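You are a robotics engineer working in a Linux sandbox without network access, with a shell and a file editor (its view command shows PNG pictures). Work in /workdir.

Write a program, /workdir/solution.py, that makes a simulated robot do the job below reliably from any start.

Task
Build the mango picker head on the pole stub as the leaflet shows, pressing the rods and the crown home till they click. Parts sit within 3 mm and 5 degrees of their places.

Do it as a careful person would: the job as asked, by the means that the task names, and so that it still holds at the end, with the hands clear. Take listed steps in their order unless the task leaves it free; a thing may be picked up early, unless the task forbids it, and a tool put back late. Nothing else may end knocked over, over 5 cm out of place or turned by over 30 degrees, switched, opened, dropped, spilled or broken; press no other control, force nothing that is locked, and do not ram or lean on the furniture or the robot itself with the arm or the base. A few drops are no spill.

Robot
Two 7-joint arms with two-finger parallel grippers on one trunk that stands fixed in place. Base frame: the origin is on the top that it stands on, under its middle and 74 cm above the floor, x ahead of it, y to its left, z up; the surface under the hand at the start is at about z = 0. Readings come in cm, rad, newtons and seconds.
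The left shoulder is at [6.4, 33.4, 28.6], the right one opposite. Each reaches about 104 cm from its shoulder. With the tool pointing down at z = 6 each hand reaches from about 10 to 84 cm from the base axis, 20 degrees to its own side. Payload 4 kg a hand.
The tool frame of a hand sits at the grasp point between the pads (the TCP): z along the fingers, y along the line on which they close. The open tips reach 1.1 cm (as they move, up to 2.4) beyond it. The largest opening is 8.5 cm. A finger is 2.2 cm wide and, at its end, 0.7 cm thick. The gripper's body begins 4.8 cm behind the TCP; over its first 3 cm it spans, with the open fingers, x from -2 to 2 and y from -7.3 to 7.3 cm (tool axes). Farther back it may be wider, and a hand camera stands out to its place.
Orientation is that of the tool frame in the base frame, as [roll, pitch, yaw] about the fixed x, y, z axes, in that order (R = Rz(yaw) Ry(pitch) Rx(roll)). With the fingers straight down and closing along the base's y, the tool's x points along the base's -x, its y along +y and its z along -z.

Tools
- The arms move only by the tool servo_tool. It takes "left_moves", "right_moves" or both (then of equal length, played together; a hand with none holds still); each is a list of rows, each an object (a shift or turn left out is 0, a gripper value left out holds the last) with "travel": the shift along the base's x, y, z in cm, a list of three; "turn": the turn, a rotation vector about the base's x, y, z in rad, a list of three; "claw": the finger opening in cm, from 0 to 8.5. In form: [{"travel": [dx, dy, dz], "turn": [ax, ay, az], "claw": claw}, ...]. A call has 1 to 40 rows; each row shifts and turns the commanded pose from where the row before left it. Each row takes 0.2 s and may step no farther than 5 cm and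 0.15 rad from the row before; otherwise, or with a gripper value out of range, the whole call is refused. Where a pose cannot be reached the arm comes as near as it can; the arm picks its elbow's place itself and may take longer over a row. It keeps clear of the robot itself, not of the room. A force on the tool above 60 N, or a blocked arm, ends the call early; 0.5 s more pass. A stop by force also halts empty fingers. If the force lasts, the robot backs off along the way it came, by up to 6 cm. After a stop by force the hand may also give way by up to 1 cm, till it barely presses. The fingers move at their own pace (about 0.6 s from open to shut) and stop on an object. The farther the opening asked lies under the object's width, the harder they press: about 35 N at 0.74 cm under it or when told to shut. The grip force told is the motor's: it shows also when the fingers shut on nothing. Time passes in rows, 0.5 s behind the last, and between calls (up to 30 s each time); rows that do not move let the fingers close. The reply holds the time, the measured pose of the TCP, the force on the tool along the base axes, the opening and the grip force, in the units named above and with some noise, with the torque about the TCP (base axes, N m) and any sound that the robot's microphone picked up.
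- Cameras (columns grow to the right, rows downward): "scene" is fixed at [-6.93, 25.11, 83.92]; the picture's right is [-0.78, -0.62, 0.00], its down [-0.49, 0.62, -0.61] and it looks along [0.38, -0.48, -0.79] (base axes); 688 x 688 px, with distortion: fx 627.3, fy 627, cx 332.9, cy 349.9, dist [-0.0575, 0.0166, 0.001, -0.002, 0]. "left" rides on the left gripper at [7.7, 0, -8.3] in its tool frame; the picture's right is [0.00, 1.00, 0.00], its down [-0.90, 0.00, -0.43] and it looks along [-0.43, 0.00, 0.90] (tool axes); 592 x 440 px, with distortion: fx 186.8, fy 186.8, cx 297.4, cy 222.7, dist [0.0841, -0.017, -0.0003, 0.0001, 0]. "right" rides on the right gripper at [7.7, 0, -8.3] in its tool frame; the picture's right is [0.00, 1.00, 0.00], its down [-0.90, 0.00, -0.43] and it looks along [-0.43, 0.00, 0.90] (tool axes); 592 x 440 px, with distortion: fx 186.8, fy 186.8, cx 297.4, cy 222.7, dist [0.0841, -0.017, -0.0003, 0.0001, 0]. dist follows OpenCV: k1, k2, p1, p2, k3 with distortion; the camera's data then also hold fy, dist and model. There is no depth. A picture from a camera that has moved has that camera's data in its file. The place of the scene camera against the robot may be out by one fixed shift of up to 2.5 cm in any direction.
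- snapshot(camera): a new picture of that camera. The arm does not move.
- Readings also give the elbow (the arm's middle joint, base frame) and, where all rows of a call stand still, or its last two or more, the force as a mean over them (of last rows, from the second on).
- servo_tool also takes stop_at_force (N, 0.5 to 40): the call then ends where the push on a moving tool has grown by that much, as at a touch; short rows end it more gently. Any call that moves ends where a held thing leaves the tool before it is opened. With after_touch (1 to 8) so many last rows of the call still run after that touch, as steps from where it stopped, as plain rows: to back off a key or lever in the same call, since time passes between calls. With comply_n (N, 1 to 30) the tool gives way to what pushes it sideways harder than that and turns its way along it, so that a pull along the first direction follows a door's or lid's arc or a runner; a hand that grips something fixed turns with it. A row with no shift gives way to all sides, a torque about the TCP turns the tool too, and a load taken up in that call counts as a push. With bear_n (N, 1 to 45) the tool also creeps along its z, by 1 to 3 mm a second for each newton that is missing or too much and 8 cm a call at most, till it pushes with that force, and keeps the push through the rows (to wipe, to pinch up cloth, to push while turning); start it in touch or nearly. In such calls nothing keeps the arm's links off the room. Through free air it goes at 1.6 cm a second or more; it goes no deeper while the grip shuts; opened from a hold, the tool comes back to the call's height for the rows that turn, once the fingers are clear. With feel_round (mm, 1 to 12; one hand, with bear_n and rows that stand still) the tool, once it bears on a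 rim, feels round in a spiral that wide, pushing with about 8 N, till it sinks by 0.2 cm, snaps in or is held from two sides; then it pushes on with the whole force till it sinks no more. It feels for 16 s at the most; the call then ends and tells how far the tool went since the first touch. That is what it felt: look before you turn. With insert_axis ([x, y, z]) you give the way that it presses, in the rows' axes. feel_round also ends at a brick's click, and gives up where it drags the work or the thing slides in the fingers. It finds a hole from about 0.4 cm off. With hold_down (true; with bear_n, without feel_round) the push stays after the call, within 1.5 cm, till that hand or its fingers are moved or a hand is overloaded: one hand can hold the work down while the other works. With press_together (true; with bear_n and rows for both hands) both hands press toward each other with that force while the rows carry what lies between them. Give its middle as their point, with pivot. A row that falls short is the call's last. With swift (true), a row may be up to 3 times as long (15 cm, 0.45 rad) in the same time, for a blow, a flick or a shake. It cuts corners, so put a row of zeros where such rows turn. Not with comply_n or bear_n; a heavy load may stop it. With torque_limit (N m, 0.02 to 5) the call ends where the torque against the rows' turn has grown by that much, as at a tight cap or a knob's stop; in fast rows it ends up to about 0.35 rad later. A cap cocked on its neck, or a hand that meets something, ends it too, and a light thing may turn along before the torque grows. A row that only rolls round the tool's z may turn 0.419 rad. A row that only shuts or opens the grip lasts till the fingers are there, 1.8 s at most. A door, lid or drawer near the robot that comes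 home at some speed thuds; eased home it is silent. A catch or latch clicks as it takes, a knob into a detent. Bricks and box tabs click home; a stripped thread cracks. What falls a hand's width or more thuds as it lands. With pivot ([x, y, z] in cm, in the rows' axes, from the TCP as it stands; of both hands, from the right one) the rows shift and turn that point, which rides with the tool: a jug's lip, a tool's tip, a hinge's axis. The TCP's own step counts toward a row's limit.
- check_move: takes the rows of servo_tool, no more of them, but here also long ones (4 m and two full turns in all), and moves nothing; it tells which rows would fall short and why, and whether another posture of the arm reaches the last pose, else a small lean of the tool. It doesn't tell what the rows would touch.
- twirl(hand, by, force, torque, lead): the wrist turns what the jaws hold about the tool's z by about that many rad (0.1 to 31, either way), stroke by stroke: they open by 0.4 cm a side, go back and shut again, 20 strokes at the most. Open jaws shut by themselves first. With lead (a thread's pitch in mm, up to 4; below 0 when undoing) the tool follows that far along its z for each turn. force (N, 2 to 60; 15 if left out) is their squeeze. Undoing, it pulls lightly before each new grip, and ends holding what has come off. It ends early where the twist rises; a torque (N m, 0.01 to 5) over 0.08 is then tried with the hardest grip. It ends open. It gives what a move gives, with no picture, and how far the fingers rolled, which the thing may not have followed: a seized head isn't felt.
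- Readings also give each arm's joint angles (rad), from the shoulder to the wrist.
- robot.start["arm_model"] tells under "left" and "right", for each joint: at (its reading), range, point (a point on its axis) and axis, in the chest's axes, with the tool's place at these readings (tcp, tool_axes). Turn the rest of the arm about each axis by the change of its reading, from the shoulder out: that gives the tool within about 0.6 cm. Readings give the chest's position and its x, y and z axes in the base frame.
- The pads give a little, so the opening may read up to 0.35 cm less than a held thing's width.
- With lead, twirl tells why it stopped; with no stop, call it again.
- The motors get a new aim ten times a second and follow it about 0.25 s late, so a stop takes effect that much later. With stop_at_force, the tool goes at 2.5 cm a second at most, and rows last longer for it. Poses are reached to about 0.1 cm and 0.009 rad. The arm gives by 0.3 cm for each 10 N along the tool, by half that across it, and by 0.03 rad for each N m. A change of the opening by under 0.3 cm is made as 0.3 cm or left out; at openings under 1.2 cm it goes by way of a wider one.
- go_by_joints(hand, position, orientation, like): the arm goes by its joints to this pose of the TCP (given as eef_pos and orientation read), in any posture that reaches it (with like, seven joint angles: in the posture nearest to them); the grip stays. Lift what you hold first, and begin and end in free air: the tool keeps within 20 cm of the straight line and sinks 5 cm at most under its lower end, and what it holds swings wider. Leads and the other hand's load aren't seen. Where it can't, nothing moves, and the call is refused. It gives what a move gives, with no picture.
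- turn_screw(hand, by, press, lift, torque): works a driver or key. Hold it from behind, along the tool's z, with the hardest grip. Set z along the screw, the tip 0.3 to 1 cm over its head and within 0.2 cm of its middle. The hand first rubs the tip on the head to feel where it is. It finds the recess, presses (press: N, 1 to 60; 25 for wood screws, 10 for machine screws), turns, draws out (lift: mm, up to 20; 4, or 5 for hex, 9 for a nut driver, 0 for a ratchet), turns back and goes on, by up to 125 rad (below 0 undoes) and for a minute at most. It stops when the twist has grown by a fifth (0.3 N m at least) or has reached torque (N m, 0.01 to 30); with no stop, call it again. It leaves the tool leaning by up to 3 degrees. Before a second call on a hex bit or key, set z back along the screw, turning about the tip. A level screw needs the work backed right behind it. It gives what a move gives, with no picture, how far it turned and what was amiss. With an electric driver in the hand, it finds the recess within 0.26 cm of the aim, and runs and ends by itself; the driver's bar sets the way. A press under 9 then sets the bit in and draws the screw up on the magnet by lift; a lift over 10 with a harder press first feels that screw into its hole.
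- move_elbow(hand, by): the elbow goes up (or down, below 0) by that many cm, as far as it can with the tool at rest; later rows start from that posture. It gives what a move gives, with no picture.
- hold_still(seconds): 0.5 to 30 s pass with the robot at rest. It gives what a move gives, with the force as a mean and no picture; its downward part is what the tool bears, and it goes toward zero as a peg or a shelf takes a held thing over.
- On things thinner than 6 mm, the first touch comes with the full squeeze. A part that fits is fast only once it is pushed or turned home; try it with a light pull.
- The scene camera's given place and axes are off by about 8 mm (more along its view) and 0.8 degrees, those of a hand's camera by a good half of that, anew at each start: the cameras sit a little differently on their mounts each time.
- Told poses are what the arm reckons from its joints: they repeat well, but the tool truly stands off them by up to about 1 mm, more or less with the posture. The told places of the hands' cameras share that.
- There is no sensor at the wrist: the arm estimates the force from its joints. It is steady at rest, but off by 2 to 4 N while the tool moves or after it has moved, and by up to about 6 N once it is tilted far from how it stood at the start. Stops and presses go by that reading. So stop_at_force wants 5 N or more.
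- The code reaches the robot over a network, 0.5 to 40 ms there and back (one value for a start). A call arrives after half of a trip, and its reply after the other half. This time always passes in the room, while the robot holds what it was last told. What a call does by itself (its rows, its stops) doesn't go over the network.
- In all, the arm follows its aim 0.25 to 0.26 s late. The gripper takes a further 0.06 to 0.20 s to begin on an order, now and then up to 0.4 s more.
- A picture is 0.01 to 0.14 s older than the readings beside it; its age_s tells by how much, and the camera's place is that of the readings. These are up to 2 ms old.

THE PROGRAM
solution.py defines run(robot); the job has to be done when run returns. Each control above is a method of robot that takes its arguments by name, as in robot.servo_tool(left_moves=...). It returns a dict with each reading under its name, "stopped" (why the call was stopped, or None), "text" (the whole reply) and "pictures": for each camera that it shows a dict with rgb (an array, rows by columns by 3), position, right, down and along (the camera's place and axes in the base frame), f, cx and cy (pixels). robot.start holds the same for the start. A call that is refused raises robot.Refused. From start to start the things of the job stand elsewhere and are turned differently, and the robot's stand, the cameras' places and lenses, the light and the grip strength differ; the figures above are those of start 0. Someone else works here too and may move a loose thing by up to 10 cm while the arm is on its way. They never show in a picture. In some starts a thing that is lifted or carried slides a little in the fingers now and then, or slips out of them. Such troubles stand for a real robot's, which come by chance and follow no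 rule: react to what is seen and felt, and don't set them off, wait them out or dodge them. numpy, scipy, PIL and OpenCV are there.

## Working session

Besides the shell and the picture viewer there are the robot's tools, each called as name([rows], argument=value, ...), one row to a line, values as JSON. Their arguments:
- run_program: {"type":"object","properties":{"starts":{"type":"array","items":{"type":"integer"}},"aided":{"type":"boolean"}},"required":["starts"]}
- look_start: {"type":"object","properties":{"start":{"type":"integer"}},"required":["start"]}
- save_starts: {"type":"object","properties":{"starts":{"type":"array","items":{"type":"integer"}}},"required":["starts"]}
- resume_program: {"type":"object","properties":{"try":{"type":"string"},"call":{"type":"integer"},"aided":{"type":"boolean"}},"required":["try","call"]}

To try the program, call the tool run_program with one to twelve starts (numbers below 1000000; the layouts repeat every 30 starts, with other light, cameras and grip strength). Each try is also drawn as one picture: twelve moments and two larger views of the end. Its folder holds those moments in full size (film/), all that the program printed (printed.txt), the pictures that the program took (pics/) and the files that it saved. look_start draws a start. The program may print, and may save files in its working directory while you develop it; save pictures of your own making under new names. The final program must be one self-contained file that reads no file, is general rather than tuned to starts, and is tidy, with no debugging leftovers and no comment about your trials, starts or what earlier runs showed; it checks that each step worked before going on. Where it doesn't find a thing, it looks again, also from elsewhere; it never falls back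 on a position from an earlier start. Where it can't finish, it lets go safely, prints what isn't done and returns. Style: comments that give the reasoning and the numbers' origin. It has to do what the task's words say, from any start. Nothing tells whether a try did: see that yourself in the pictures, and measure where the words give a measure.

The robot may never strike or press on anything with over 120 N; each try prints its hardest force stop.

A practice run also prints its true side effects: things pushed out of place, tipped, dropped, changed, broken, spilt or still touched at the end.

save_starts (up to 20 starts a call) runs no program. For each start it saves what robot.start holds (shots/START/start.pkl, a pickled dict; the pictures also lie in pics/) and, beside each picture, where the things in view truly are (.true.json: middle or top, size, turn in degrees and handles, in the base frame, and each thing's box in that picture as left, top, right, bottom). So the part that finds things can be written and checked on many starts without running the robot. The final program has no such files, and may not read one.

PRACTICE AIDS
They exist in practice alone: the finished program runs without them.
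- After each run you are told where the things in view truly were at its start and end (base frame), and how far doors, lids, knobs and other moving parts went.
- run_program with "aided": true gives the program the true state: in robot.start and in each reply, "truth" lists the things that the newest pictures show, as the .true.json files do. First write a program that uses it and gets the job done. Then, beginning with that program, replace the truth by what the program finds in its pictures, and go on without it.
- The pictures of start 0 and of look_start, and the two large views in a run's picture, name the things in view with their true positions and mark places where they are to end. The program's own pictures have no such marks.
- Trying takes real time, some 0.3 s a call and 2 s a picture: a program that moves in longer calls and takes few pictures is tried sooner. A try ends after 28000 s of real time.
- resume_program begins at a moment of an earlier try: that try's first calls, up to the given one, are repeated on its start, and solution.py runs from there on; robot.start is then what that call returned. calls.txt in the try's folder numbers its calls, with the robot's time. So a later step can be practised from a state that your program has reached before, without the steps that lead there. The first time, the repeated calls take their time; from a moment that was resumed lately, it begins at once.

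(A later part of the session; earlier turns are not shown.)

```bash
cd /workdir; cat dev/p1_shapes.py
```

```text
"""Builds the mango picker head on the pole stub, in the leaflet's order:
hub on the hex spigot, cushion on the hub's peg, three neighbouring rods, the
other three, crown on the rods. Rods and crown are pressed till they click.

Every part is found by colour, measured by fitting its known outline to the
hand camera's pictures, and measured again in the fingers before it is set in.
Lengths are in cm, angles in rad and forces in N, in the base frame.
"""
import itertools

import cv2
import numpy as np
from scipy.spatial.transform import Rotation

X, Y, Z = np.eye(3)
PI = np.pi


# ---------------------------------------------------------------- geometry

def rot(vector):
    return Rotation.from_rotvec(vector).as_matrix()


def rotvec(matrix):
    return Rotation.from_matrix(matrix).as_rotvec()


def norm(v):
    return np.linalg.norm(v, axis=-1)


def unit(v):
    return v / np.maximum(norm(v), 1e-12)[..., None]


def wrap(angle, period=2 * PI):
    return (angle + period / 2) % period - period / 2


def heading(angle):
    return np.array([np.cos(angle), np.sin(angle), 0.0])


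def swing(a, b):
    """The shortest rotation that takes direction a to direction b."""
    axis = np.cross(a, b)
    return rot(unit(axis) * np.arctan2(norm(axis), a @ b))


def ring(radius, count, z=0.0, first=0.0):
    return np.array([radius * heading(first + 2 * PI * k / count) + z * Z for k in range(count)])


def corners(x, y, z=0.0):
    return np.array([(x, y, z), (-x, y, z), (-x, -y, z), (x, -y, z)], float)


def grid(xs, ys, zs):
    return np.array(list(itertools.product(xs, ys, zs)), float)


def border(x, y, z=0.0, count=4):
    """Points along the four sides of a rectangle."""
    c = corners(x, y, z)
    return np.vstack([np.linspace(a, b, count, endpoint=False) for a, b in zip(c, np.roll(c, -1, 0))])


class Pose:
    """A rigid placement: point in parent = R @ point + p."""

    def __init__(self, p=(0, 0, 0), R=None):
        self.p = np.array(p, float)
        self.R = np.eye(3) if R is None else R

    def __matmul__(self, other):
        return Pose(self(other.p), self.R @ other.R)

    def __call__(self, points):
        return np.asarray(points, float) @ self.R.T + self.p

    def inv(self):
        return Pose(-self.p @ self.R, self.R.T)

    def shifted(self, by):
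        return Pose(self.p + by, self.R)

    def turned(self, by, about):
        return Pose(rot(by) @ (self.p - about) + about, rot(by) @ self.R)

    @property
    def axis(self):
        return self.R[:, 2]

    @property
    def lean(self):
        """Angle between the own z and straight up."""
        return np.arccos(np.clip(self.R[2, 2], -1, 1))

    @property
    def yaw(self):
        level = swing(self.axis, Z) @ self.R
        return np.arctan2(level[1, 0], level[0, 0])


def upright(p, yaw=0.0):
    return Pose(p, rot(Z * yaw))


class Shape:
    """A part as convex solids (for hiding and clearance) and edge samples (for fitting)."""

    def __init__(self):
        self.points = np.zeros((0, 3))
        self.tangents = np.zeros((0, 3))
        self.flanks = np.zeros((0, 7))  # cylinder stations: centre, axis, radius
        self.solids = np.zeros((0, 14, 4))  # 14 planes each: normal . x <= offset

    def _edge(self, points, tangents):
        self.points = np.vstack([self.points, points])
        self.tangents = np.vstack([self.tangents, tangents])

    def solid(self, normals, offsets):
        planes = np.c_[normals, offsets]
        self.solids = np.concatenate([self.solids, planes[None, np.arange(14) % len(planes)]])

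    def line(self, a, b, count):
        a, b = np.array(a, float), np.array(b, float)
        self._edge(a + (np.arange(count)[:, None] + 0.5) / count * (b - a), np.tile(unit(b - a), (count, 1)))

    def circle(self, centre, radius, count, axis=Z):
        out = ring(1, count, first=PI / count) @ swing(Z, axis).T
        self._edge(np.array(centre) + radius * out, np.cross(axis, out))

    def cylinder(self, a, b, radius, stations=0, rims=(0, 0)):
        a, b = np.array(a, float), np.array(b, float)
        axis = unit(b - a)
        for k in range(stations):
            self.flanks = np.vstack([self.flanks, np.r_[a + (k + 0.5) / stations * (b - a), axis, radius]])
        for centre, count in zip((a, b), rims):
            if count:
                self.circle(centre, radius, count, axis)
        out = ring(1, 12) @ swing(Z, axis).T  # an inscribed 12-gon never hides its own rims
        self.solid(np.r_[out, [axis, -axis]], np.r_[out @ a + radius * np.cos(PI / 12), axis @ b, -axis @ a])

    def prism(self, outline, z0, z1, foot=0, top=0, upright_edges=0):
        """outline runs anticlockwise; the counts are samples on each edge."""
        normals, offsets = [Z, -Z], [z1, -z0]
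        for a, b in zip(outline, np.roll(outline, -1, 0)):
            normals.append(unit(np.cross(b - a, Z)))
            offsets.append(normals[-1] @ a)
            for start, end, count in ((a + z0 * Z, b + z0 * Z, foot), (a + z1 * Z, b + z1 * Z, top),
                                      (a + z0 * Z, a + z1 * Z, upright_edges)):
                if count:
                    self.line(start, end, count)
        self.solid(normals, offsets)

    def add(self, other, offset):
        """Takes in another shape, shifted by offset."""
        self._edge(other.points + offset, other.tangents)
        self.flanks = np.vstack([self.flanks, other.flanks + np.r_[offset, np.zeros(4)]])
        solids = other.solids.copy()
        solids[..., 3] += solids[..., :3] @ offset
        self.solids = np.concatenate([self.solids, solids])

    def outline(self, eye):
        """Edge samples and their directions; cylinder flanks depend on the eye's place."""
        centre, axis, radius = self.flanks[:, :3], self.flanks[:, 3:6], self.flanks[:, 6:]
        to_eye = eye - centre
        to_eye -= axis * (to_eye * axis).sum(1, keepdims=True)
        k = np.minimum(radius / np.maximum(norm(to_eye), 1e-6)[:, None], 1)
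        across = np.cross(axis, unit(to_eye)) * np.sqrt(1 - k * k) * radius
        centre = centre + unit(to_eye) * k * radius
        return (np.vstack([self.points, centre + across, centre - across]),
                np.vstack([self.tangents, axis, axis]))

    def hides(self, points, eye):
        """Which lines of sight from the eye to the points pass through a solid."""
        normals, offsets = self.solids[..., :3], self.solids[..., 3] - 0.03
        near = (points @ normals.reshape(-1, 3).T).reshape(len(points), *offsets.shape) - offsets
        far = normals @ eye - offsets
        cross = near / np.where(near == far, 1e-9, near - far)
        enter = np.where(near > 0, np.where(far > 0, 2, cross), 0).max(2)
        leave = np.where((far > 0) & (near <= 0), cross, 1).min(2)
        return (enter < leave).any(1)

    def distance(self, points):
        """Distance to the solids, a little too small near their corners."""
        planes = self.solids.reshape(-1, 4)
        return (points @ planes[:, :3].T - planes[:, 3]).reshape(len(points), -1, 14).max(2).min(1)


# ------------------------------------------------------------------- parts
# Sizes were measured by fitting these outlines to close pictures from many
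# sides. Each part's origin is the middle of its foot.

PITCH_RADIUS = 4.8  # circle of the six sockets, on hub and crown alike
SIXTH = PI / 3
POLE_TOP = 5.0  # the hub's sleeve comes to rest here
SPIGOT_TOP = 7.7
DISC_TOP = 4.0  # on the hub; cushion and rods come to rest here
SOCKET_TOP = 5.4
PEG_TOP = 6.0
PEG_WIDTH = 1.8
CUSHION_WIDTH = 5.8
CUSHION_HEIGHT = 3.1
ROD_WIDTH = 0.8
ROD_LENGTH = 11.0
CROWN_DEPTH = 1.2  # how far the rods reach into the crown
BLOCK_TOP = 3.4
BLOCK_HOLES = grid((-5, 0, 5), (-2.75, 2.75), (0.8,))  # where the rods' feet stand


class Part(Shape):
    """A shape with what the search needs to know of it.

    probes: (colour, points, weight); a positive weight wants that colour at
    the points, a negative one wants it absent. period: the turn about its z
    after which it looks the same, 0 if it is round.
    """

    def __init__(self, name, period, radius, height):
        super().__init__()
        self.name, self.period, self.radius, self.height = name, period, radius, height
        self.probes = []

    @property
    def balls(self):
        """The part as rows of x, y, z and radius, to keep it clear of others while it is carried."""
        return np.r_[np.c_[self.points, np.zeros(len(self.points))][::4], self.flanks[:, [0, 1, 2, 6]]]


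def make_stub():
    part = Part("pole stub", PI, 1.6, SPIGOT_TOP)
    part.prism(corners(5, 4), 0, 0.56, foot=10, top=10)
    for screw in corners(3.8, 2.8, 0.7):
        part.circle(screw, 0.4, 10)
    part.cylinder((0, 0, 0.56), (0, 0, POLE_TOP), 1.6, 6, (20, 20))
    # The spigot's flats face along the plate's long side, as the hub's sockets do.
    part.prism(ring(0.95, 6, first=PI / 6), POLE_TOP, 7.45, top=3, upright_edges=4)
    part.prism(ring(0.78, 6, first=PI / 6), 7.45, SPIGOT_TOP, top=3)
    part.probes = [("grey", border(4.2, 3.2, 0.5), 1.3), ("grey", border(6.2, 5.2), -1),
                   ("grey", grid((0,), (0,), (1, 2, 3, 4)), -0.5)]
    return part


def make_hub():
    part = Part("hub", SIXTH, 5.8, PEG_TOP)
    part.cylinder((0, 0, 0), (0, 0, 3.4), 1.6, 4, (20, 0))
    part.cylinder((0, 0, 3.4), (0, 0, 3.8), 5.8)
    part.circle((0, 0, 3.95), 5.82, 72)
    for socket in ring(PITCH_RADIUS, 6):
        part.cylinder(socket + DISC_TOP * Z, socket + SOCKET_TOP * Z, 0.89, 3, (12, 16))
        part.circle(socket + 5.38 * Z, 0.42, 12)
    part.cylinder((0, 0, DISC_TOP), (0, 0, 5.82), PEG_WIDTH / 2, 3, (12, 16))
    part.probes = [("red", np.r_[ring(5.2, 12, 4), ring(2.5, 6, 4)], 1), ("red", ring(7, 16, 4), -1),
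                   ("grey", ring(7.5, 16, 4), -0.5)]
    return part


def make_cushion(width=CUSHION_WIDTH):
    """The foam cushion; in a grip it is squashed to that width along its y."""
    part = Part("cushion", 0, CUSHION_WIDTH / 2, CUSHION_HEIGHT)
    part.cylinder((0, 0, 0), (0, 0, 2.76), part.radius, 5 if width == CUSHION_WIDTH else 0, (40, 48))
    part.cylinder((0, 0, 2.76), (0, 0, CUSHION_HEIGHT), 2.6)
    part.points[:, 1] *= width / CUSHION_WIDTH
    part.solids[..., 1] /= width / CUSHION_WIDTH
    part.probes = [("dark", np.r_[ring(2.3, 10, 3), ring(1, 4, 3), ring(2.3, 6, 1)], 1),
                   ("grey", ring(4.6, 16, 2), -1)]
    return part


def make_crown():
    part = Part("crown", SIXTH, 5.75, 6.9)
    for radius, z in itertools.product((4.48, 5.11), (0.3, 1.8)):
        part.circle((0, 0, z), radius, 54)
    for a, b in zip(ring(1, 18), ring(1, 18, first=PI / 9)):
        part.prism(np.array([5.11 * a, 5.11 * b, 4.55 * b, 4.55 * a]), 0.3, 1.8)
    inside = [ring(PITCH_RADIUS, 18, 1)]
    for out in ring(1, 6):
        part.cylinder(PITCH_RADIUS * out, PITCH_RADIUS * out + 1.8 * Z, 0.93, 2, (12, 14))
        # Each finger rises straight and then bends inward in two pieces.
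        knots = [r * out + z * Z for r, z in ((4.8, 1.8), (4.8, 4.13), (4.23, 5.79), (3.31, 6.63))]
        for k in range(3):
            part.cylinder(knots[k], knots[k + 1], 0.36, 3, (0, 10 if k == 2 else 0))
        inside.append(knots[1:3])
    part.probes = [("yellow", np.vstack(inside), 1.2), ("yellow", np.r_[ring(1.5, 6, 1), ring(7.5, 12, 1)], -0.7),
                   ("red", ring(3, 6, 1), -0.5), ("grey", np.r_[ring(1.5, 6, 1), ring(7, 12, 1)], -0.5)]
    return part


def make_rod():
    part = Part("rod", 0, ROD_WIDTH / 2, ROD_LENGTH)
    part.cylinder((0, 0, 0.08), (0, 0, ROD_LENGTH - 0.08), part.radius, 24, (12, 12))
    along = np.arange(0.5, ROD_LENGTH)
    part.probes = [("grey", grid((0,), (0,), along), 1.3), ("grey", grid((0,), (-1.3, 1.3), along), -1)]
    return part


def make_block():
    part = Part("rod block", PI, 7.8, BLOCK_TOP)
    part.prism(corners(7.8, 5.2), 0, BLOCK_TOP, foot=8, top=20, upright_edges=3)
    for hole in BLOCK_HOLES:
        part.circle((*hole[:2], BLOCK_TOP), 0.48, 8)
    top = np.r_[border(7.0, 4.4, BLOCK_TOP, 6), grid((-2.5, 2.5), (-2, 0, 2), (BLOCK_TOP,))]
    part.probes = [("pale", top, 1.2), ("pale", border(8.8, 6.2, BLOCK_TOP, 6), -1)]
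    return part


def make_leaflet():
    """A card 42 wide that leans back by 30 degrees, on a foot 19.3 deep."""
    part = Part("leaflet", 2 * PI, 21, 26.5)
    up, out = np.array([0, 0.5, 0.866]), np.array([0, -0.866, 0.5])

    def face(x, s):
        return x * X - 9.65 * Y + s * up

    rim = [face(-21, 0), face(21, 0), face(21, 30.6), face(-21, 30.6)]
    for a, b in zip(rim, np.roll(rim, -1, 0)):
        part.line(a, b, 24)
    part.solid([out, X, -X, Y, Z, -Z], [out @ rim[0], 21, 21, 9.65, 26.5, 0])
    rows = (1.2, 8, 15, 22)
    paper = [face(x, 1.2) for x in range(-16, 17, 4)] + [face(x, s) for x in (-19.8, -10, 0, 10, 19.8) for s in rows]
    beside = [face(x, 0) - 1.5 * Y for x in range(-20, 21, 4)] + [face(x, s) for x in (-23, 23) for s in rows[:2]]
    part.probes = [("paper", np.array(paper), 1), ("paper", np.array(beside), -1)]
    return part


STUB, HUB, CUSHION, CROWN = make_stub(), make_hub(), make_cushion(), make_crown()
ROD, BLOCK, LEAFLET = make_rod(), make_block(), make_leaflet()


class Thing:
    """A part at a pose."""

    def __init__(self, part, pose):
        self.part, self.pose = part, pose

    @property
    def middle(self):
        return self.pose(Z * self.part.height / 2)

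    def hides(self, points, eye):
        back = self.pose.inv()
        return self.part.hides(back(points), back(eye))

    def distance(self, points):
        return self.part.distance(self.pose.inv()(points))


def tip_reach(opening):
    """How far the finger tips reach beyond the TCP: 2.4 shut, 1.1 open, on the links' arc."""
    return np.interp(opening, (0, 2, 4, 6, 8.5), (2.4, 2.35, 2.2, 1.85, 1.1))


def gripper_shape(opening):
    """Pads, finger links and body in the tool frame, a little large, to mask them in pictures."""
    shape, tip, half = Shape(), tip_reach(opening), opening / 2
    boxes = ((1.2, half - 0.08, half + 0.85, tip - 4, tip + 0.1), (0.9, half, half + 1.5, tip - 4, tip - 0.4),
             (1.5, half, half + 3.3, tip - 6.5, tip - 3.6), (2.1, 0, max(4, half + 3.3), -9, tip - 5.8))
    for (x, y0, y1, z0, z1), side in itertools.product(boxes, (1, -1)):
        shape.prism(corners(x, (y1 - y0) / 2) + side * (y0 + y1) / 2 * Y, z0, z1)
    return shape
```

```bash
cd /workdir; cat dev/p2_vision.py
```

```text
# ------------------------------------------------------------------ vision

def sample(image, uv):
    """The image at sub-pixel places; uv is rows x columns x 2."""
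    uv = uv.astype(np.float32)
    return cv2.remap(image, uv[..., 0], uv[..., 1], cv2.INTER_LINEAR, borderMode=cv2.BORDER_REPLICATE)


def ramp(values, low, high):
    return np.clip((values - low) / (high - low), 0, 1)


class Camera:
    """What is learnt about one hand camera while working."""

    def __init__(self):
        self.mount = np.zeros(6)  # true minus told pose: shift and turn in the camera's axes
        self.wood = None  # the table's colour, which stands in for a white balance


class View:
    """One picture, with the gripper as it stood then."""

    def __init__(self, picture, camera, tool, opening):
        self.camera, self.tool = camera, tool
        axes = np.c_[picture["right"], picture["down"], picture["along"]]
        self.told = Pose(picture["position"], Rotation.from_matrix(axes).as_matrix())
        self.focal = np.array([picture["f"], picture.get("fy", picture["f"])])
        self.centre = np.array([picture["cx"], picture["cy"]])
        self.dist = np.array(picture.get("dist", np.zeros(5)))
        self.gripper = Thing(gripper_shape(opening), tool)
        rgb = picture["rgb"].astype(np.float32)
        self.size = np.array(rgb.shape[1::-1])
        # Roots even out the grain between dark and bright; colour counts for more than shading.
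        r, g, b = np.sqrt(cv2.GaussianBlur(rgb, (0, 0), 0.6) + 10).transpose(2, 0, 1)
        self.features = np.dstack([(r + g + b) / 3, 2 * (r - g), 1.5 * (b - g)])
        r, g, b = np.log(cv2.GaussianBlur(rgb, (0, 0), 0.8) + 8).transpose(2, 0, 1)
        self.tones = np.dstack([g, r + b - 2 * g, b - r])  # brightness, red against yellow, coolness
        self._colours = None

    def pose(self, mount=None):
        mount = self.camera.mount if mount is None else mount
        return self.told @ Pose(mount[:3], rot(mount[3:]))

    def project(self, points, mount=None):
        local = self.pose(mount).inv()(points)
        x, y = np.clip(local[:, :2] / np.maximum(local[:, 2:], 1e-3), -50, 50).T
        k1, k2, p1, p2, k3 = self.dist
        r2 = np.minimum(x * x + y * y, 4)  # the lens polynomial folds back outside the picture
        gain = 1 + r2 * (k1 + r2 * (k2 + r2 * k3))
        return np.c_[x * gain + 2 * p1 * x * y + p2 * (r2 + 2 * x * x),
                     y * gain + 2 * p2 * x * y + p1 * (r2 + 2 * y * y)] * self.focal + self.centre

    def shows(self, uv):
        return ((uv > 3) & (uv < self.size - 4)).all(1)

    @property
    def colours(self):
        """Maps from 0 to 1 of the parts' colours, and "clear" where the gripper is not in the way.

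        The limits lie between the tones measured on the parts and on the
        table, in logarithms relative to the table.
        """
        if self._colours is None:
            upper = self.tones[:250].reshape(-1, 3)[::7]  # the rows that the gripper leaves free
            if self.camera.wood is None:
                self.camera.wood = np.median(upper[upper[:, 2] < np.percentile(upper[:, 2], 60)], axis=0)
            woody = norm(upper[:, 1:] - self.camera.wood[1:]) < 0.15
            exposure = np.median(upper[woody, 0]) if woody.sum() > 500 else self.camera.wood[0]
            light, redness, cool = (self.tones - np.r_[exposure, self.camera.wood[1:]]).transpose(2, 0, 1)
            grey = ramp(cool, 0.15, 0.32) * (1 - ramp(np.abs(redness), 0.2, 0.3))
            pale = ramp(light / 3 - redness, 0.04, 0.14) * (1 - ramp(-redness, 0.2, 0.3)) * (1 - grey)
            columns, rows = np.meshgrid(np.arange(0, self.size[0], 4), np.arange(0, self.size[1], 4))
            rays = np.c_[(np.c_[columns.ravel(), rows.ravel()] - self.centre) / self.focal, np.ones(rows.size)]
            blocked = self.gripper.hides(self.pose()(20 * rays), self.pose().p).reshape(rows.shape)
            blocked = cv2.dilate(blocked.astype(np.uint8), np.ones((5, 5), np.uint8))
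            self._colours = {
                "red": ramp(redness, 0.15, 0.3), "yellow": ramp(-redness, 0.2, 0.4), "grey": grey, "pale": pale,
                "dark": grey * ramp(-light, 0, 0.2), "paper": grey * ramp(light, -0.1, 0.1),
                "clear": 1 - cv2.resize(blocked, tuple(self.size), interpolation=cv2.INTER_NEAREST)}
            self._colours = {name: image.astype(np.float32) for name, image in self._colours.items()}
        return self._colours


def colour_search(part, views, centre, span, rest, count):
    """The best few poses of a part that rests on the table within span of centre.

    The pictures are mapped onto level planes at the probes' heights, so that
    moving the part is a mere shift of those maps. What no picture shows adds nothing.
    """
    cell, pad = 0.5, int(2 * (part.radius + 8))
    size = 2 * int(span / cell) + 1
    steps = (np.arange(size + 2 * pad) - size // 2 - pad) * cell
    xs, ys = np.meshgrid(centre[0] + steps, centre[1] + steps, indexing="ij")
    planes = {}

    def plane(colour, z):
        if (colour, z) not in planes:
            total, seen = 0, 0
            for view in views:
                uv = view.project(np.c_[xs.ravel(), ys.ravel(), np.full(xs.size, z)])
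                weight = view.shows(uv).reshape(xs.shape)
                uv = uv.reshape(*xs.shape, 2)
                weight = weight * sample(view.colours["clear"], uv)
                total, seen = total + weight * sample(view.colours[colour], uv), seen + weight
            planes[colour, z] = (total / np.maximum(seen, 1e-3)).astype(np.float32)
        return planes[colour, z]

    period = part.period if rest.lean < 0.01 else 2 * PI
    yaws = np.arange(0, period - 1e-6, min(0.2, 1.2 / part.radius)) if period else [0.0]
    scores = np.zeros((len(yaws), size, size), np.float32)
    for score, yaw in zip(scores, yaws):
        for colour, points, weight in part.probes:
            for x, y, z in (upright((0, 0, 0), yaw) @ rest)(points):
                i, j = pad + round(x / cell), pad + round(y / cell)
                score += weight / len(points) * plane(colour, round(2 * z) / 2)[i:i + size, j:j + size]
    best, found = scores.max(0), []
    for _ in range(count):
        i, j = np.unravel_index(best.argmax(), best.shape)
        place = np.array([xs[pad + i, 0], ys[0, pad + j], 0])
        found.append((float(best[i, j]), upright(place, yaws[scores[:, i, j].argmax()]) @ rest))
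        best[max(i - 8, 0):i + 9, max(j - 8, 0):j + 9] = -9
    return found


class Match:
    """The picture's edges that lie within window pixels of a thing's outline."""

    def __init__(self, view, thing, window, others=(), visible=None):
        self.view, self.part = view, thing.part
        eye = view.pose().p
        local, tangents = thing.part.outline(thing.pose.inv()(eye))
        points = thing.pose(local)
        uv = view.project(points)
        if visible is None:
            visible = view.shows(uv)
            for blocker in (view.gripper, thing, *others):
                if visible.any():
                    visible[visible] = ~blocker.hides(points[visible], eye)
        self.visible, self.local, uv = visible, local[visible], uv[visible]
        along = unit(view.project(points[visible] + 0.01 * tangents[visible] @ thing.pose.R.T) - uv)
        self.normals = np.c_[-along[:, 1], along[:, 0]]
        self.uv, self.weights, self.quality = uv, np.zeros(len(uv)), 0.0
        if len(uv) < 8:
            return
        offsets = np.arange(-window - 1.5, window + 1.6, 0.5)
        across = uv[:, None] + offsets[None, :, None] * self.normals[:, None]
        profile = sum(sample(view.features, across + k * along[:, None]) for k in (-1, 0, 1)) / 3
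        step, offsets = norm(profile[:, 4:] - profile[:, :-4]), offsets[3:-3]
        before, here, after = step[:, :-2], step[:, 1:-1], step[:, 2:]
        merit = ((here > before) & (here >= after)) * here * np.exp(-(offsets / window) ** 2)
        pick = np.arange(len(uv)), merit.argmax(1)
        a, b, c = before[pick], here[pick], after[pick]
        offset = offsets[pick[1]] + np.clip(0.25 * (a - c) / np.minimum(a - 2 * b + c, -1e-6), -0.5, 0.5)
        self.uv = uv + offset[:, None] * self.normals
        self.weights = (merit[pick] > 0) * ramp(b, 0.35, 1.85)  # grain alone stays under 0.35
        self.quality = float(np.mean(np.minimum(2.5 * self.weights, 1) * np.exp(-offset ** 2)))

    def misfit(self, pose, mount=None):
        return ((self.view.project(pose(self.local), mount) - self.uv) * self.normals).sum(1)


def robust_solve(residuals, weights, x, scale):
    """One reweighted Gauss-Newton step; x counts in standard deviations of its prior."""
    r = residuals(x)
    jacobian = np.array([(residuals(x + 1e-3 * e) - r) / 1e-3 for e in np.eye(len(x))]).T
    step = np.zeros(len(x))
    for _ in range(4):
        w = weights / (1 + ((r + jacobian @ step) / scale) ** 2)
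        step = -np.linalg.solve(jacobian.T @ (jacobian * w[:, None]) + np.eye(len(x)), jacobian.T @ (w * r) + x)
    return x + step


ON_TABLE = (2, 2, 0, 0, 0, 0.3)  # spreads of shift and turn for a part that stands on a known level
WIDE, CLOSE = (8, 6, 4, 3, 2, 1.5), (3, 2, 1.5)  # search windows in pixels, step by step


def fit(thing, views, spread, windows, others=(), axes=None, pivot=None):
    """The pose at which the thing's outline lies on the edges, and the share of the outline found.

    spread says how far it may be off, along and about the axes through pivot.
    """
    axes = np.eye(3) if axes is None else axes
    pivot = thing.middle if pivot is None else pivot
    free = np.diag(np.array(spread, float))[:, np.array(spread) > 0]

    def pose(x):
        twist = free @ x
        return thing.pose.turned(axes @ twist[3:], pivot).shifted(axes @ twist[:3])

    x, visible = np.zeros(free.shape[1]), [None] * len(views)
    for k, window in enumerate((*windows, 1.5)):
        if k == len(windows) - 2:
            visible = [None] * len(views)
        moved = Thing(thing.part, pose(x))
        matches = [Match(view, moved, window, others, seen) for view, seen in zip(views, visible)]
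        visible = [match.visible for match in matches]
        weights = np.concatenate([match.weights for match in matches])
        if k == len(windows) or len(weights) < 8:
            break
        x = robust_solve(lambda x: np.concatenate([match.misfit(pose(x)) for match in matches]),
                         weights, x, 0.3 * window)
    return moved.pose, sum(match.quality * len(match.weights) for match in matches) / max(len(weights), 1)


def find(part, views, centre, span, others=(), rest=Pose(), spread=ON_TABLE):
    """The pose of a part that rests on the table within span of centre, or None.

    A true match has a colour score over 0.55 and 30 % of its outline on edges
    even from afar; wood grain and the leaflet's drawings fall short in one of the two.
    """
    best, best_merit = None, 0
    for score, start in colour_search(part, views, centre, span, rest, 3):
        if score < 0.4 or any(other.distance(start(Z * part.height / 2)[None])[0] < 0 for other in others):
            continue
        # Colour tells nothing of the hub's turn, so the outline is tried every 15 degrees.
        for turn in np.arange(4 if part is HUB else 1) * SIXTH / 4:
            pose, quality = fit(Thing(part, start @ upright((0, 0, 0), turn)), views, spread, WIDE, others)
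            if quality > 0.2 and score + 2 * quality > max(best_merit, 1.1):
                best, best_merit = pose, score + 2 * quality
    return best


def calibrate(camera, matches, stub, others):
    """Solves for the camera's mount from the stub's edges as seen from several sides.

    Returns the stub's pose and the share of its outline found in the worst view.
    """
    first = upright(stub.p * (1, 1, 0), stub.yaw)
    spread = np.array([0.5, 0.5, 0.8, 0.01, 0.01, 0.01, 2, 2, 0.1, 0.1])  # of the mount as told, then of the stub

    def unpack(x):
        x = x * spread
        return x[:6], first.turned(Z * x[9], first.p).shifted(x[6:9])

    def residuals(x):
        mount, pose = unpack(x)
        return np.concatenate([match.misfit(pose, mount) for match in matches])

    x = np.zeros(10)
    for scale in (20, 3, 1, 0.6, 0.45, 0.45):
        x = robust_solve(residuals, np.concatenate([match.weights for match in matches]), x, scale)
        camera.mount, stub = unpack(x)
        if scale <= 1:
            matches = [Match(match.view, Thing(STUB, stub), 1.5, others) for match in matches]
    return stub, min(match.quality for match in matches)
```

```bash
cd /workdir; cat dev/p3_motion.py
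```

```text
# ------------------------------------------------------------------ motion

class Trouble(Exception):
    """Something went other than planned; the step has to be looked at anew."""


def down(yaw, pitch=0.0):
    """Fingers down, camera toward -x at yaw 0; pitch swings the fingers away from the camera."""
    return rot(Z * yaw) @ rot(-Y * pitch) @ np.diag([-1.0, 1.0, -1.0])


def hand_yaw(tool):
    return Pose(R=tool.R @ down(0)).yaw


def balls(a, b, radius):
    """A capsule as a chain of balls: rows of x, y, z and radius."""
    a, b = np.array(a, float), np.array(b, float)
    centres = np.linspace(a, b, int(norm(b - a) / radius) + 2)
    return np.c_[centres, np.full(len(centres), radius)]


def placed(pose, chain):
    return np.c_[pose(chain[:, :3]), chain[:, 3]]


def gap(a, b):
    return (norm(a[:, None, :3] - b[:, :3]) - a[:, None, 3] - b[:, 3]).min()


def hand_balls(opening):
    """The hand in the tool frame: the pads to size, all behind them up to 1 cm too large."""
    tip, half = tip_reach(opening), opening / 2
    finger = np.vstack([balls((-0.7, half + 0.4, tip - z), (0.7, half + 0.4, tip - z), 0.45) for z in (0.45, 1.3)]
                       + [balls((0, half + 0.5, tip - 2.2), (0, half + 0.8, tip - 3.6), 1.2),
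                          balls((0, half + 1.6, tip - 5.4), (0, max(half, 2.5) + 1, -8.5), 2)])
    return np.vstack([finger, finger * (1, -1, 1, 1), balls((0, 0, -10), (0, 0, -HAND), 5.2),
                      balls((-4.7, 0, -9.5), (7.5, 0, -9.5), 3.2), balls((6, -2.5, -16), (6, 2.5, -16), 3.5)])


UPPER_ARM, FOREARM, HAND = 42.1, 31.45, 30.95  # from the arm model
# The camera mast between the arms, as the hand cameras show it: foot, plate and pole.
MAST = np.vstack([balls((0, 0, 0), (0, 0, 5), 5.4), balls((-9, 0, 9.5), (6, 0, 9.5), 3.4),
                  balls((0, 0, 11), (-17, 0, 70), 3)])


class Arm:
    """One arm: its last readings, its postures and its plain moves."""

    def __init__(self, robot, side):
        self.robot, self.side = robot, side
        self.sign = 1 if side == "left" else -1
        self.shoulder = np.array([6, 33 * self.sign, 28.55])
        self.column = balls(self.shoulder * (1, 1, 0), self.shoulder, 6)
        self.camera = Camera()
        self.clicks = 0
        self.read(robot.start)
        self.aim = self.pose  # the commanded pose, from which the next rows count

    def read(self, reply):
        orientation = Rotation.from_euler("xyz", reply[f"{self.side}_orientation"])
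        self.pose = Pose(reply[f"{self.side}_eef_pos"], orientation.as_matrix())
        self.force = np.array(reply[f"{self.side}_contact_force"])
        self.opening = reply[f"{self.side}_grip_width"]
        heard = str(reply.get("heard"))
        self.clicks += heard.count("snap") + heard.count("click")
        return reply.get("stopped")

    @property
    def yaw(self):
        return hand_yaw(self.pose)

    def posture(self, tool):
        """Joint angles with the elbow straight above the line from shoulder to wrist."""
        reach = tool.p - HAND * tool.axis - self.shoulder
        span, azimuth = norm(reach), np.arctan2(reach[1], reach[0])
        cosines = ((UPPER_ARM ** 2 + span ** 2 - FOREARM ** 2) / (2 * UPPER_ARM * span),
                   (span ** 2 - UPPER_ARM ** 2 - FOREARM ** 2) / (2 * UPPER_ARM * FOREARM))
        opened, elbow = np.arccos(np.clip(cosines, -1, 1))
        lift = np.arccos(reach[2] / span) - opened
        M = rot(-Y * (lift + elbow)) @ rot(-Z * azimuth) @ tool.R @ rot(Z * PI)
        return np.array([-self.sign * azimuth, lift, 0, elbow, self.sign * np.arctan2(M[1, 2], M[0, 2]),
                         np.arccos(np.clip(M[2, 2], -1, 1)), self.sign * np.arctan2(M[2, 1], -M[2, 0])])

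    def strain(self, tool):
        """0 for an easy posture, 1 where a joint is a little short of its limit."""
        elbow, swivel, wrist, roll = np.abs(self.posture(tool)[3:])
        return max(0, (0.9 - elbow) / 0.7, (elbow - 2.2) / 0.3, (swivel - 1) / 1.5, (wrist - 1.7) / 0.3,
                   (roll - 1.8) / 1.05)

    def links(self, tool):
        azimuth, lift = self.posture(tool)[:2] * (-self.sign, 1)
        elbow = self.shoulder + UPPER_ARM * (np.sin(lift) * heading(azimuth) + np.cos(lift) * Z)
        return np.r_[balls(self.shoulder, elbow, 6), balls(elbow, tool.p - HAND * tool.axis, 5.5)]

    def arc(self, goal):
        """Poses from here to the goal round the shoulder, the wrist rolling the way that its range allows."""
        def polar(tool):
            x, y, _ = tool.p - self.shoulder
            azimuth, yaw = np.arctan2(y, x), hand_yaw(tool)
            return np.r_[np.hypot(x, y), azimuth, tool.p[2], azimuth + (yaw - azimuth) % (2 * PI),
                         rotvec(down(yaw).T @ tool.R)]

        a, b = polar(self.pose), polar(goal)
        count = max(norm(goal.p[:2] - self.pose.p[:2]) / 2.5, abs(b[3] - a[3]) / 0.13, norm(b[4:] - a[4:]) / 0.13)
        return [Pose(self.shoulder * (1, 1, 0) + s[0] * heading(s[1]) + s[2] * Z, down(s[3]) @ rot(s[4:]))
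                for s in np.linspace(a, b, int(count) + 2)]

    def play(self, rows, **options):
        """Plays the rows and returns why they were stopped, if they were."""
        for k in range(0, len(rows), 40):
            stopped = self.read(self.robot.servo_tool(**{f"{self.side}_moves": rows[k:k + 40]}, **options))
            if stopped:
                self.aim = self.pose
                return stopped
        return None

    def move(self, path, step, **options):
        rows = []
        for pose in path:
            shift, turn = pose.p - self.aim.p, rotvec(pose.R @ self.aim.R.T)
            count = int(max(norm(shift) / step, norm(turn) / 0.145) + 0.999) or 1
            rows += [{"travel": (shift / count).tolist(), "turn": (turn / count).tolist()}] * count
            self.aim = pose
        return self.play(rows, **options)

    def follow(self, *path, step=1.5):
        """Moves through free air along the poses, and ends within the joints' steps of about 1 mm."""
        for _ in range(3):
            stopped = self.move(path, step)
            if stopped:
                raise Trouble(stopped)
            miss = path[-1].inv() @ self.pose
            if norm(miss.p) < 0.16 and norm(rotvec(miss.R)) < 0.012:
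                return
            self.aim, path = self.pose, path[-1:]
        if norm(miss.p) > 1:
            raise Trouble(f"the {self.side} arm fell short of its goal")

    def rise(self, by):
        self.follow(Pose(np.r_[self.aim.p[:2], self.pose.p[2] + by], self.aim.R))

    def lower(self, by, force, step):
        """Goes straight down, step by step, and tells whether a touch of that force ended it."""
        stopped = self.move([self.aim.shifted(-Z * by)], step, stop_at_force=force)
        if stopped and "as much as was asked" not in stopped:
            raise Trouble(stopped)
        return bool(stopped)

    def claw(self, opening):
        self.play([{"claw": float(np.clip(opening, 0, 8.5))}])

    def jump(self, tool):
        """Goes by the joints, which also brings the arm into the posture that the planning assumes."""
        stopped = self.read(self.robot.go_by_joints(
            hand=self.side, position=tool.p.tolist(), orientation=Rotation.from_matrix(tool.R).as_euler("xyz").tolist(),
            like=self.posture(tool).tolist()))
        self.aim = self.pose
        if stopped:
            raise Trouble(stopped)

    def look(self):
        return View(self.robot.snapshot(camera=self.side)["pictures"][self.side], self.camera, self.pose, self.opening)
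```

```bash
cd /workdir; cat dev/p4_task.py
```

```text
# -------------------------------------------------------------------- task

class Hold:
    """How a part is taken and set in.

    spot: the point of the part, 1 cm behind the finger tips, that the pads take.
    ajar, shut: openings asked before and in the grip. depth: how far it goes in
    from the first touch. slack: spreads of its shift and turn in the fingers, in tool axes.
    """

    def __init__(self, spot, width, ajar, shut, depth, touch, push, slack):
        self.spot, self.width, self.ajar, self.shut = np.array(spot, float), width, ajar, shut
        self.depth, self.touch, self.push, self.slack = depth, touch, push, slack


CLICK_FORCE = 36  # push fits take up to 30 N, and the reading may be 4 N off
HOLDS = {
    HUB: Hold((0, 0, 5.55), PEG_WIDTH, 3.4, 0, SPIGOT_TOP - POLE_TOP, 9, 12, (0.3, 0.15, 0.3, 0.01, 0.08, 0.05)),
    # The foam gives about 18 N for each cm that it is squeezed.
    CUSHION: Hold((0, 0, 2.3), CUSHION_WIDTH, 7.6, 4.7, PEG_TOP - DISC_TOP, 14, 16, (0.3, 0.15, 0.3, 0, 0, 0)),
    ROD: Hold((0, 0, 9.0), ROD_WIDTH, 2.4, 0, SOCKET_TOP - DISC_TOP, 9, CLICK_FORCE, (0.15, 0.15, 0.3, 0.004, 0.03, 0)),
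    # The ring is wider than the jaws, so one finger is taken, with the camera over the crown's middle.
    CROWN: Hold((4.7, 0, 3.3), 0.75, 2.4, 0, CROWN_DEPTH, 9, 8, (0.3, 0.15, 0.3, 0.02, 0.08, 0.03)),
}
GIVE = 0.03  # cm that the arm gives for each N along the tool
SURE = 0.35  # share of a near thing's outline that must lie on edges
LOOKOUTS = [(36, -16, PI / 2), (36, 4, PI / 2), (36, 16, -PI / 2), (48, -12, 0), (48, 12, 0),
            (34, -30, PI), (34, 30, PI)]  # x, y and yaw of the hand, 40 cm up


def turns(part):
    """The turns of a part about its axis that leave it as it is; every 15 degrees for a round one."""
    return [upright((0, 0, 0), yaw) for yaw in np.arange(0, 2 * PI - 1e-6, part.period or PI / 12)]


def grips(part, pitch):
    """The tool's poses, in the part's frame, for taking it."""
    hold = HOLDS[part]
    R = down(0, pitch)
    grip = Pose(hold.spot - R[:, 2] * (tip_reach(hold.width) - 1), R)
    return [turn @ grip for turn in turns(CROWN if part is CROWN else ROD)]


class Job:
    def __init__(self, robot):
        self.arms = [Arm(robot, "right"), Arm(robot, "left")]
        self.arm = None  # the arm at work; the other is parked
        self.known = {}  # the one stub, leaflet, hub, cushion, crown and block, as last seen
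        self.stock = list(BLOCK_HOLES)  # the block's holes that still hold a rod
        self.head = None  # the hub on the stub, with all that has been set in
        self.held = None  # the thing in the fingers, with its pose in the tool frame
        self.stubs = {}  # the stub's pose as each arm reckons it; they differ by a mm or two

    # -- what stands where

    def stock_rods(self):
        block = self.known.get(BLOCK)
        return [Thing(ROD, block.pose @ Pose(hole)) for hole in self.stock] if block else []

    def things(self, but=None):
        things = [*self.known.values(), *self.stock_rods()] + ([self.head] if self.head else [])
        return [thing for thing in things if but is None or thing.part is not but.part
                or norm(thing.pose.p - but.pose.p) > 2]

    def blockers(self, view, but):
        return self.things(but) + ([Thing(self.held.part, view.tool @ self.held.pose)] if self.held else [])

    def note(self, part, pose):
        """Keeps a new pose, turned as like the last as the part's symmetry allows."""
        if part in self.known:
            change = wrap(pose.yaw - self.known[part].pose.yaw)
            pose = pose @ upright((0, 0, 0), (wrap(change, part.period) if part.period else 0) - change)
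        self.known[part] = Thing(part, pose)

    # -- moving

    def park_pose(self, arm):
        return Pose((55, 27 * arm.sign, 75), rot(-Y * 1.05) @ down(PI))

    def room(self, arm, tool, opening, things, held=None):
        """The least gap to the robot itself, and the gaps to the table and the things."""
        hand = placed(tool, hand_balls(opening))
        if held:
            hand = np.r_[hand, placed(tool @ held.pose, held.part.balls)]
        body = np.r_[hand, arm.links(tool)]
        other = self.arms[1 - self.arms.index(arm)]
        parked = self.park_pose(other)
        own = min(gap(hand, arm.column),
                  gap(body, np.r_[MAST, other.column, other.links(parked), placed(parked, hand_balls(8.5))]))
        heights = [body[:, 2]] + [thing.distance(body[:, :3]) for thing in things]
        return own, (np.array(heights) - body[:, 3]).min(1)

    def effort(self, arm, tool, opening, things, rise=0.0):
        """How awkward a pose is, also when raised: 0 is easy, infinite is out of reach or too tight."""
        strain = max(arm.strain(tool), arm.strain(tool.shifted(Z * rise)))
        if strain >= 1:
            return np.inf
        own, gaps = self.room(arm, tool, opening, things)
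        if own < 0 or gaps.min() < 0.1:
            return np.inf
        return 4 * strain ** 2 + 2 * np.exp(-own / 2) + 3 * np.exp(-gaps / 0.7).sum()

    def easiest(self, arm, tools, opening, things, rise=0.0):
        """The effort and the index of the easiest of the tool's poses, with a little weight on turning."""
        efforts = [self.effort(arm, tool, opening, things, rise) + 0.1 * norm(rotvec(tool.R @ arm.pose.R.T))
                   for tool in tools]
        return min(efforts), int(np.argmin(efforts))

    def use(self, arm):
        """Parks the arm at work, high up, and brings this one down over the table."""
        if arm is not self.arm:
            if self.arm:
                self.travel(self.ready_pose(self.arm))
                self.arm.jump(self.park_pose(self.arm))
            self.arm = arm
            arm.jump(self.ready_pose(arm))

    def ready_pose(self, arm):
        return Pose((36, 16 * arm.sign, 40), down(-arm.sign * PI / 2))

    def travel(self, goal):
        """Up, over and down to the goal, 2 cm clear of everything; a load is carried no higher than that needs."""
        arm, things = self.arm, self.things()
        stations = arm.arc(goal)
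        floor = min(arm.pose.p[2], goal.p[2])
        if not self.held:
            floor = max(floor, 17)  # an empty hand passes over any loose part, wherever that has been put

        def lowest(pose):
            for z in np.arange(floor, 46, 1.5):
                own, gaps = self.room(arm, pose.shifted(Z * (z - pose.p[2])), arm.opening, things, self.held)
                if own > 0 and gaps.min() > 2:
                    return z
            raise Trouble("there is no free way for the arm")

        need = np.array([arm.pose.p[2], *map(lowest, stations), goal.p[2]])
        need[1:-1] = np.maximum(need[1:-1], np.maximum(np.r_[0, need[1:-2]], np.r_[need[2:-1], 0]))
        heights = np.minimum(np.maximum.accumulate(need), np.maximum.accumulate(need[::-1])[::-1])[1:-1]
        path = [pose.shifted(Z * (z - pose.p[2])) for pose, z in zip(stations, heights)]
        arm.follow(*path, goal, step=2.6 if self.held else 4)

    # -- finding

    def survey(self):
        """Finds everything from above, and calibrates each hand camera on the stub."""
        for arm in self.arms:
            arm.rise(max(38 - arm.pose.p[2], 0.1))
        for arm in self.arms:
            arm.jump(self.park_pose(arm))
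        views = []
        for arm in self.arms:
            self.use(arm)
            views.append(arm.look())
            if not self.known:
                self.travel(Pose((36, 4, 40), down(PI / 2)))
                views.append(arm.look())
                for part in (STUB, LEAFLET):
                    self.search(part, views, required=part is STUB)
            self.calibrate(arm)
        for part in (BLOCK, HUB, CROWN, CUSHION):
            self.search(part, views)

    def search(self, part, views=(), required=True):
        """Looks for a part all over the table: in the views given, then from one lookout after another."""
        self.known.pop(part, None)
        views, lookouts = list(views), list(LOOKOUTS)
        while True:
            pose = find(part, views, (45, 0), 50, self.things()) if views else None
            if pose:
                return self.note(part, pose)
            if not required:
                return None
            if not lookouts:
                raise Trouble(f"the {part.name} is nowhere to be seen")
            x, y, yaw = lookouts.pop(0)
            tool = Pose((x, y, 40), down(yaw))
            self.use(min(self.arms, key=lambda arm: arm.strain(tool) - 0.5 * (arm is self.arm)))
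            self.travel(tool)
            views.append(self.arm.look())

    def calibrate(self, arm):
        """Views of the stub from four sides and two heights give the camera's mount to about 0.5 mm."""
        stub, matches = self.known[STUB].pose, []
        x, y, _ = stub.p - arm.shoulder
        for roll, height, pitch in ((-2.1, 25, 0), (-0.7, 16, 0.25), (0.7, 23, 0.25), (2.1, 16, 0)):
            yaws = np.arctan2(y, x) + PI - arm.sign * roll + np.array([0, -0.3, 0.3])
            tools = [Pose(stub.p + (3 + 8 * pitch) * heading(yaw) + height * Z, down(yaw, pitch)) for yaw in yaws]
            effort, best = self.easiest(arm, tools, arm.opening, self.things())
            if effort == np.inf:
                continue
            self.travel(tools[best])
            view, others = arm.look(), self.things(self.known[STUB])
            pose, quality = fit(Thing(STUB, stub), [view], (1, 1, 0.6, 0.01, 0.01, 0.05), (11, *WIDE), others)
            if quality < 0.5:
                pose = find(STUB, [view], stub.p, 4, others, spread=(1, 1, 0.6, 0.01, 0.01, 0.2))
            if pose:
                matches.append(Match(view, Thing(STUB, pose), 1.5, others))
                stub, quality = calibrate(arm.camera, matches, stub, others)
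        if len(matches) < 3 or quality < SURE:
            raise Trouble(f"the {arm.side} camera could not be calibrated on the stub")
        self.stubs[arm] = stub
        self.note(STUB, stub)

    def track(self, part, view):
        """Measures a loose part near where it was last seen; someone may have moved it by 10 cm."""
        thing = self.known[part]
        others = self.things(thing) if part is not BLOCK else [t for t in self.things(thing) if t.part is not ROD]
        pose, quality = fit(thing, [view], ON_TABLE, WIDE, self.things(thing))
        if quality < 0.5:
            pose = find(part, [view], thing.pose.p, 13, others)
        if pose is None:
            self.search(part)
            return False
        self.note(part, pose)
        return True

    def loose(self, part, view=None):
        """The next part to be taken, measured anew if there is a view. None if that needs another look."""
        if view and not self.track(BLOCK if part is ROD else part, view):
            return None
        if part is not ROD:
            return self.known[part]
        rod = self.stock_rods()[0]
        if view:
            # The holes leave a rod room to lean by 3 degrees.
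            pose, quality = fit(rod, [view], (0.05, 0.05, 0, 0.02, 0.02, 0), WIDE[2:], self.things(rod), pivot=rod.pose.p)
            rod = Thing(ROD, pose)
        return rod

    # -- taking and setting in

    def choose(self, thing, seat):
        """The arm and the grip with which both ends of the move are easiest."""
        part, hold, options = thing.part, HOLDS[thing.part], []
        around = self.things(thing)
        for pitch in (0, -0.2, 0.2, -0.35, 0.35):  # a lean of the hand reaches farther out or farther in
            for arm in self.arms:
                choices = grips(part, pitch)
                effort, best = self.easiest(arm, [thing.pose @ grip for grip in choices], hold.ajar, around, 7)
                if effort < np.inf:
                    ends = [seat @ turn @ choices[best] for turn in turns(part)]
                    effort += self.easiest(arm, ends, hold.width + 1, around, hold.depth + 2)[0]
                    options.append((effort + 5 * abs(pitch) + (arm is not self.arm), arm, choices[best]))
            if options and min(option[0] for option in options) < 4:
                break
        effort, arm, grip = min(options, key=lambda option: option[0], default=(np.inf, None, None))
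        if effort == np.inf:
            raise Trouble(f"the {part.name} cannot be reached")
        return arm, grip

    def take(self, part, seat):
        """Picks the part up once two looks in a row have shown it at the same place."""
        hold, planned, last = HOLDS[part], None, None
        thing = self.loose(part)
        over = Z * (part.height - hold.spot[2] + 3.5)  # the tips 2.5 cm above its top
        for _ in range(10):
            if planned is None or norm(thing.pose.p - planned) > 1.5:
                arm, grip = self.choose(thing, seat)
                planned, last = thing.pose.p, None
                self.use(arm)
                arm.claw(hold.ajar)
                self.travel((upright(thing.pose.p, thing.pose.yaw) @ grip).shifted(over))
            thing = self.loose(part, arm.look())
            if thing is None:
                thing, planned = self.loose(part), None
                continue
            spot = thing.pose(grip.p)
            if last is not None and norm(spot - last) < 0.2:
                break
            last = spot
            if norm(thing.pose.p - planned) <= 1.5:
                arm.follow(Pose(spot + over, rot(Z * thing.pose.yaw) @ grip.R))
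        else:
            raise Trouble(f"the {part.name} does not keep still")
        tool = Pose(spot, rot(Z * thing.pose.yaw) @ grip.R)
        arm.follow(tool.shifted(over))
        if arm.lower(over[2], force=8, step=0.3):
            raise Trouble(f"the fingers met something on the way down to the {part.name}")
        arm.claw(hold.shut)
        if not hold.width - 0.45 - 0.6 * (part is CUSHION) < arm.opening < hold.width + 0.3:
            raise Trouble(f"the fingers did not close on the {part.name}")
        if part is CUSHION:
            thing.pose = upright(thing.pose.p, arm.yaw)
        self.held = Thing(part, arm.pose.inv() @ thing.pose)
        if part is ROD:
            self.stock.pop(0)
        else:
            del self.known[part]
        arm.rise(4.5 if part is ROD else 2)

    def measure_held(self, view):
        part, hold = self.held.part, HOLDS[self.held.part]
        thing = Thing(make_cushion(self.arm.opening) if part is CUSHION else part, view.tool @ self.held.pose)
        pose, quality = fit(thing, [view], hold.slack, WIDE, axes=view.tool.R, pivot=view.tool(Z))
        if quality < SURE:
            raise Trouble(f"the {part.name} is not in the fingers as it was taken")
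        self.held.pose = view.tool.inv() @ pose

    def measure_head(self, view, others):
        """The head in this arm's own reckoning; the hex leaves it 3 degrees of play either way."""
        self.head.pose = upright(self.stubs[self.arm].p + POLE_TOP * Z, self.head.pose.yaw)
        pose, quality = fit(self.head, [view], (0.15, 0.15, 0.1, 0.004, 0.004, 0.04), WIDE[2:], others)
        if quality < SURE:
            raise Trouble("the hub is not where it was put")
        self.head.pose = pose

    def seat(self, place):
        """The pose where a part is to end; place is its foot on the hub, or on the stub for the hub itself."""
        return (self.head.pose if self.head else self.stubs[self.arm]) @ Pose(place)

    def short(self, place):
        """How far the held part still stands above its seat."""
        return (self.arm.pose @ self.held.pose).p[2] - self.seat(place).p[2]

    def set_in(self, place):
        """Brings the held part over its place, lines it up by eye and lowers it in."""
        arm, part = self.arm, self.held.part
        hold = HOLDS[part]

        def tool(turn, above):
            return (self.seat(place) @ turn @ self.held.pose.inv()).shifted(Z * above)

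        effort, best = self.easiest(arm, [tool(turn, 0) for turn in turns(part)], hold.width + 1, self.things(),
                                    hold.depth + 2)
        if effort == np.inf:
            raise Trouble(f"the {part.name}'s place cannot be reached")
        turn = turns(part)[best]
        self.travel(tool(turn, hold.depth + 1.8))
        for _ in range(4):
            view = arm.look()
            self.measure_held(view)
            if self.head:
                self.measure_head(view, [*self.things(self.head), Thing(part, view.tool @ self.held.pose)])
            miss = tool(turn, 0)
            lined_up = norm((miss.p - arm.pose.p)[:2]) < 0.35 and norm(rotvec(miss.R @ arm.pose.R.T)) < 0.04
            arm.follow(tool(turn, hold.depth + (0.5 if lined_up else 1.4)))
            if lined_up:
                break
        if arm.lower(hold.depth + 0.3, hold.touch, step=0.1) and self.short(place) > hold.depth - 0.5:
            arm.play([{"travel": [0, 0, 0]}], bear_n=hold.touch + 3, feel_round=3, insert_axis=[0, 0, -1])
        if self.short(place) > hold.depth - 0.5:
            raise Trouble(f"the {part.name} does not go into its place")

    def press(self, way, force):
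        """Pushes down by up to way cm and force N, no farther than to a click, and eases off. True if it clicked."""
        arm = self.arm
        clicks, bottom = arm.clicks, arm.pose.p[2] - way
        for _ in range(int((way + GIVE * force) / 0.2) + 3):
            if arm.clicks > clicks or arm.force[2] > force - 3 or arm.pose.p[2] < bottom:
                break
            arm.move([arm.aim.shifted(-0.2 * Z)], 0.1)
        arm.move([Pose(np.r_[arm.aim.p[:2], arm.pose.p[2]], arm.aim.R)], 0.5)
        return arm.clicks > clicks

    def let_go(self):
        """Opens the fingers and lifts them clear of the part."""
        part, self.held = self.held.part, None
        self.arm.claw(HOLDS[part].width + 1.2)
        self.arm.rise(part.height - HOLDS[part].spot[2] + 3.5)

    def check_seat(self, part, place):
        """Looks whether the part sits at its place, and returns how far it stands above it."""
        view = self.arm.look()
        if self.head:
            self.measure_head(view, [*self.things(self.head), Thing(part, self.seat(place))])
        seat = self.seat(place)
        pose, quality = fit(Thing(part, seat), [view], (0.1, 0.1, 0.3, 0.02, 0.02, 0.03), WIDE[2:], self.things(),
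                            pivot=seat.p)
        print("  seat", np.round(pose.p - seat.p, 2), np.round(np.degrees(pose.lean), 1), round(quality, 2))
        if quality < SURE or norm((pose.p - seat.p)[:2]) > 0.3 or pose.lean > 0.08:
            raise Trouble(f"the {part.name} does not sit at its place")
        return pose.p[2] - seat.p[2]

    def fit_part(self, part, place):
        self.take(part, self.seat(place))
        self.set_in(place)
        clicked = self.press(max(self.short(place), 0) + 0.5, HOLDS[part].push)
        if part is CROWN:
            self.centre_head()
        self.let_go()
        high = self.check_seat(part, place)
        if part is CROWN and not clicked:
            clicked = self.press_crown(place)
        if part is ROD and not clicked or part is CUSHION and high > 0.25:
            clicked = self.press_top(part, place)
        if part is HUB:
            self.head = Thing(make_hub(), self.seat(place))
        else:
            self.head.part.add(part, place)
        if part in (ROD, CROWN) and not clicked:
            print(part.name, "did not click")

    def centre_head(self):
        """Turns the head, by the crown, to the middle of the play that the hex leaves it."""
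        stub = self.stubs[self.arm]
        turn = Z * wrap(stub.yaw - self.head.pose.yaw, SIXTH)
        self.arm.move([self.arm.aim.turned(turn, stub.p)], 0.1, stop_at_force=8)
        self.head.pose = self.head.pose.turned(turn, stub.p)

    def press_top(self, part, place):
        arm = self.arm
        arm.claw(0)
        self.travel(Pose(self.seat(place)(Z * (part.height + tip_reach(0) + 0.8)), down(arm.yaw)))
        clicked = self.press(1.2, HOLDS[part].push)
        arm.rise(2)
        return clicked

    def press_crown(self, place):
        """The open finger tips, 8.5 cm apart, bear on the ring on both sides, between the crown's fingers."""
        arm, crown = self.arm, Thing(CROWN, self.seat(place))
        arm.claw(8.5)
        tools = [crown.pose @ turn @ Pose(Z * (1.8 + tip_reach(8.5) + 6), down(0)) for turn in turns(CROWN)]
        arm.follow(tools[self.easiest(arm, tools, 8.5, self.things())[1]])
        if arm.lower(5.4, force=8, step=0.3):
            raise Trouble("the fingers met something on the way down to the crown's ring")
        clicked = self.press(1.2, CLICK_FORCE)
        arm.rise(7)
        return clicked

    def build(self):
        self.survey()
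        self.fit_part(HUB, Z * POLE_TOP)
        self.fit_part(CUSHION, Z * DISC_TOP)
        for socket in ring(PITCH_RADIUS, 6, DISC_TOP):
            self.fit_part(ROD, socket)
        self.fit_part(CROWN, Z * (DISC_TOP + ROD_LENGTH - CROWN_DEPTH))
        self.travel(self.ready_pose(self.arm))


def run(robot):
    job = Job(robot)
    try:
        job.build()
    except Trouble as trouble:
        print("Not done:", trouble)
        job.arm.look()
```

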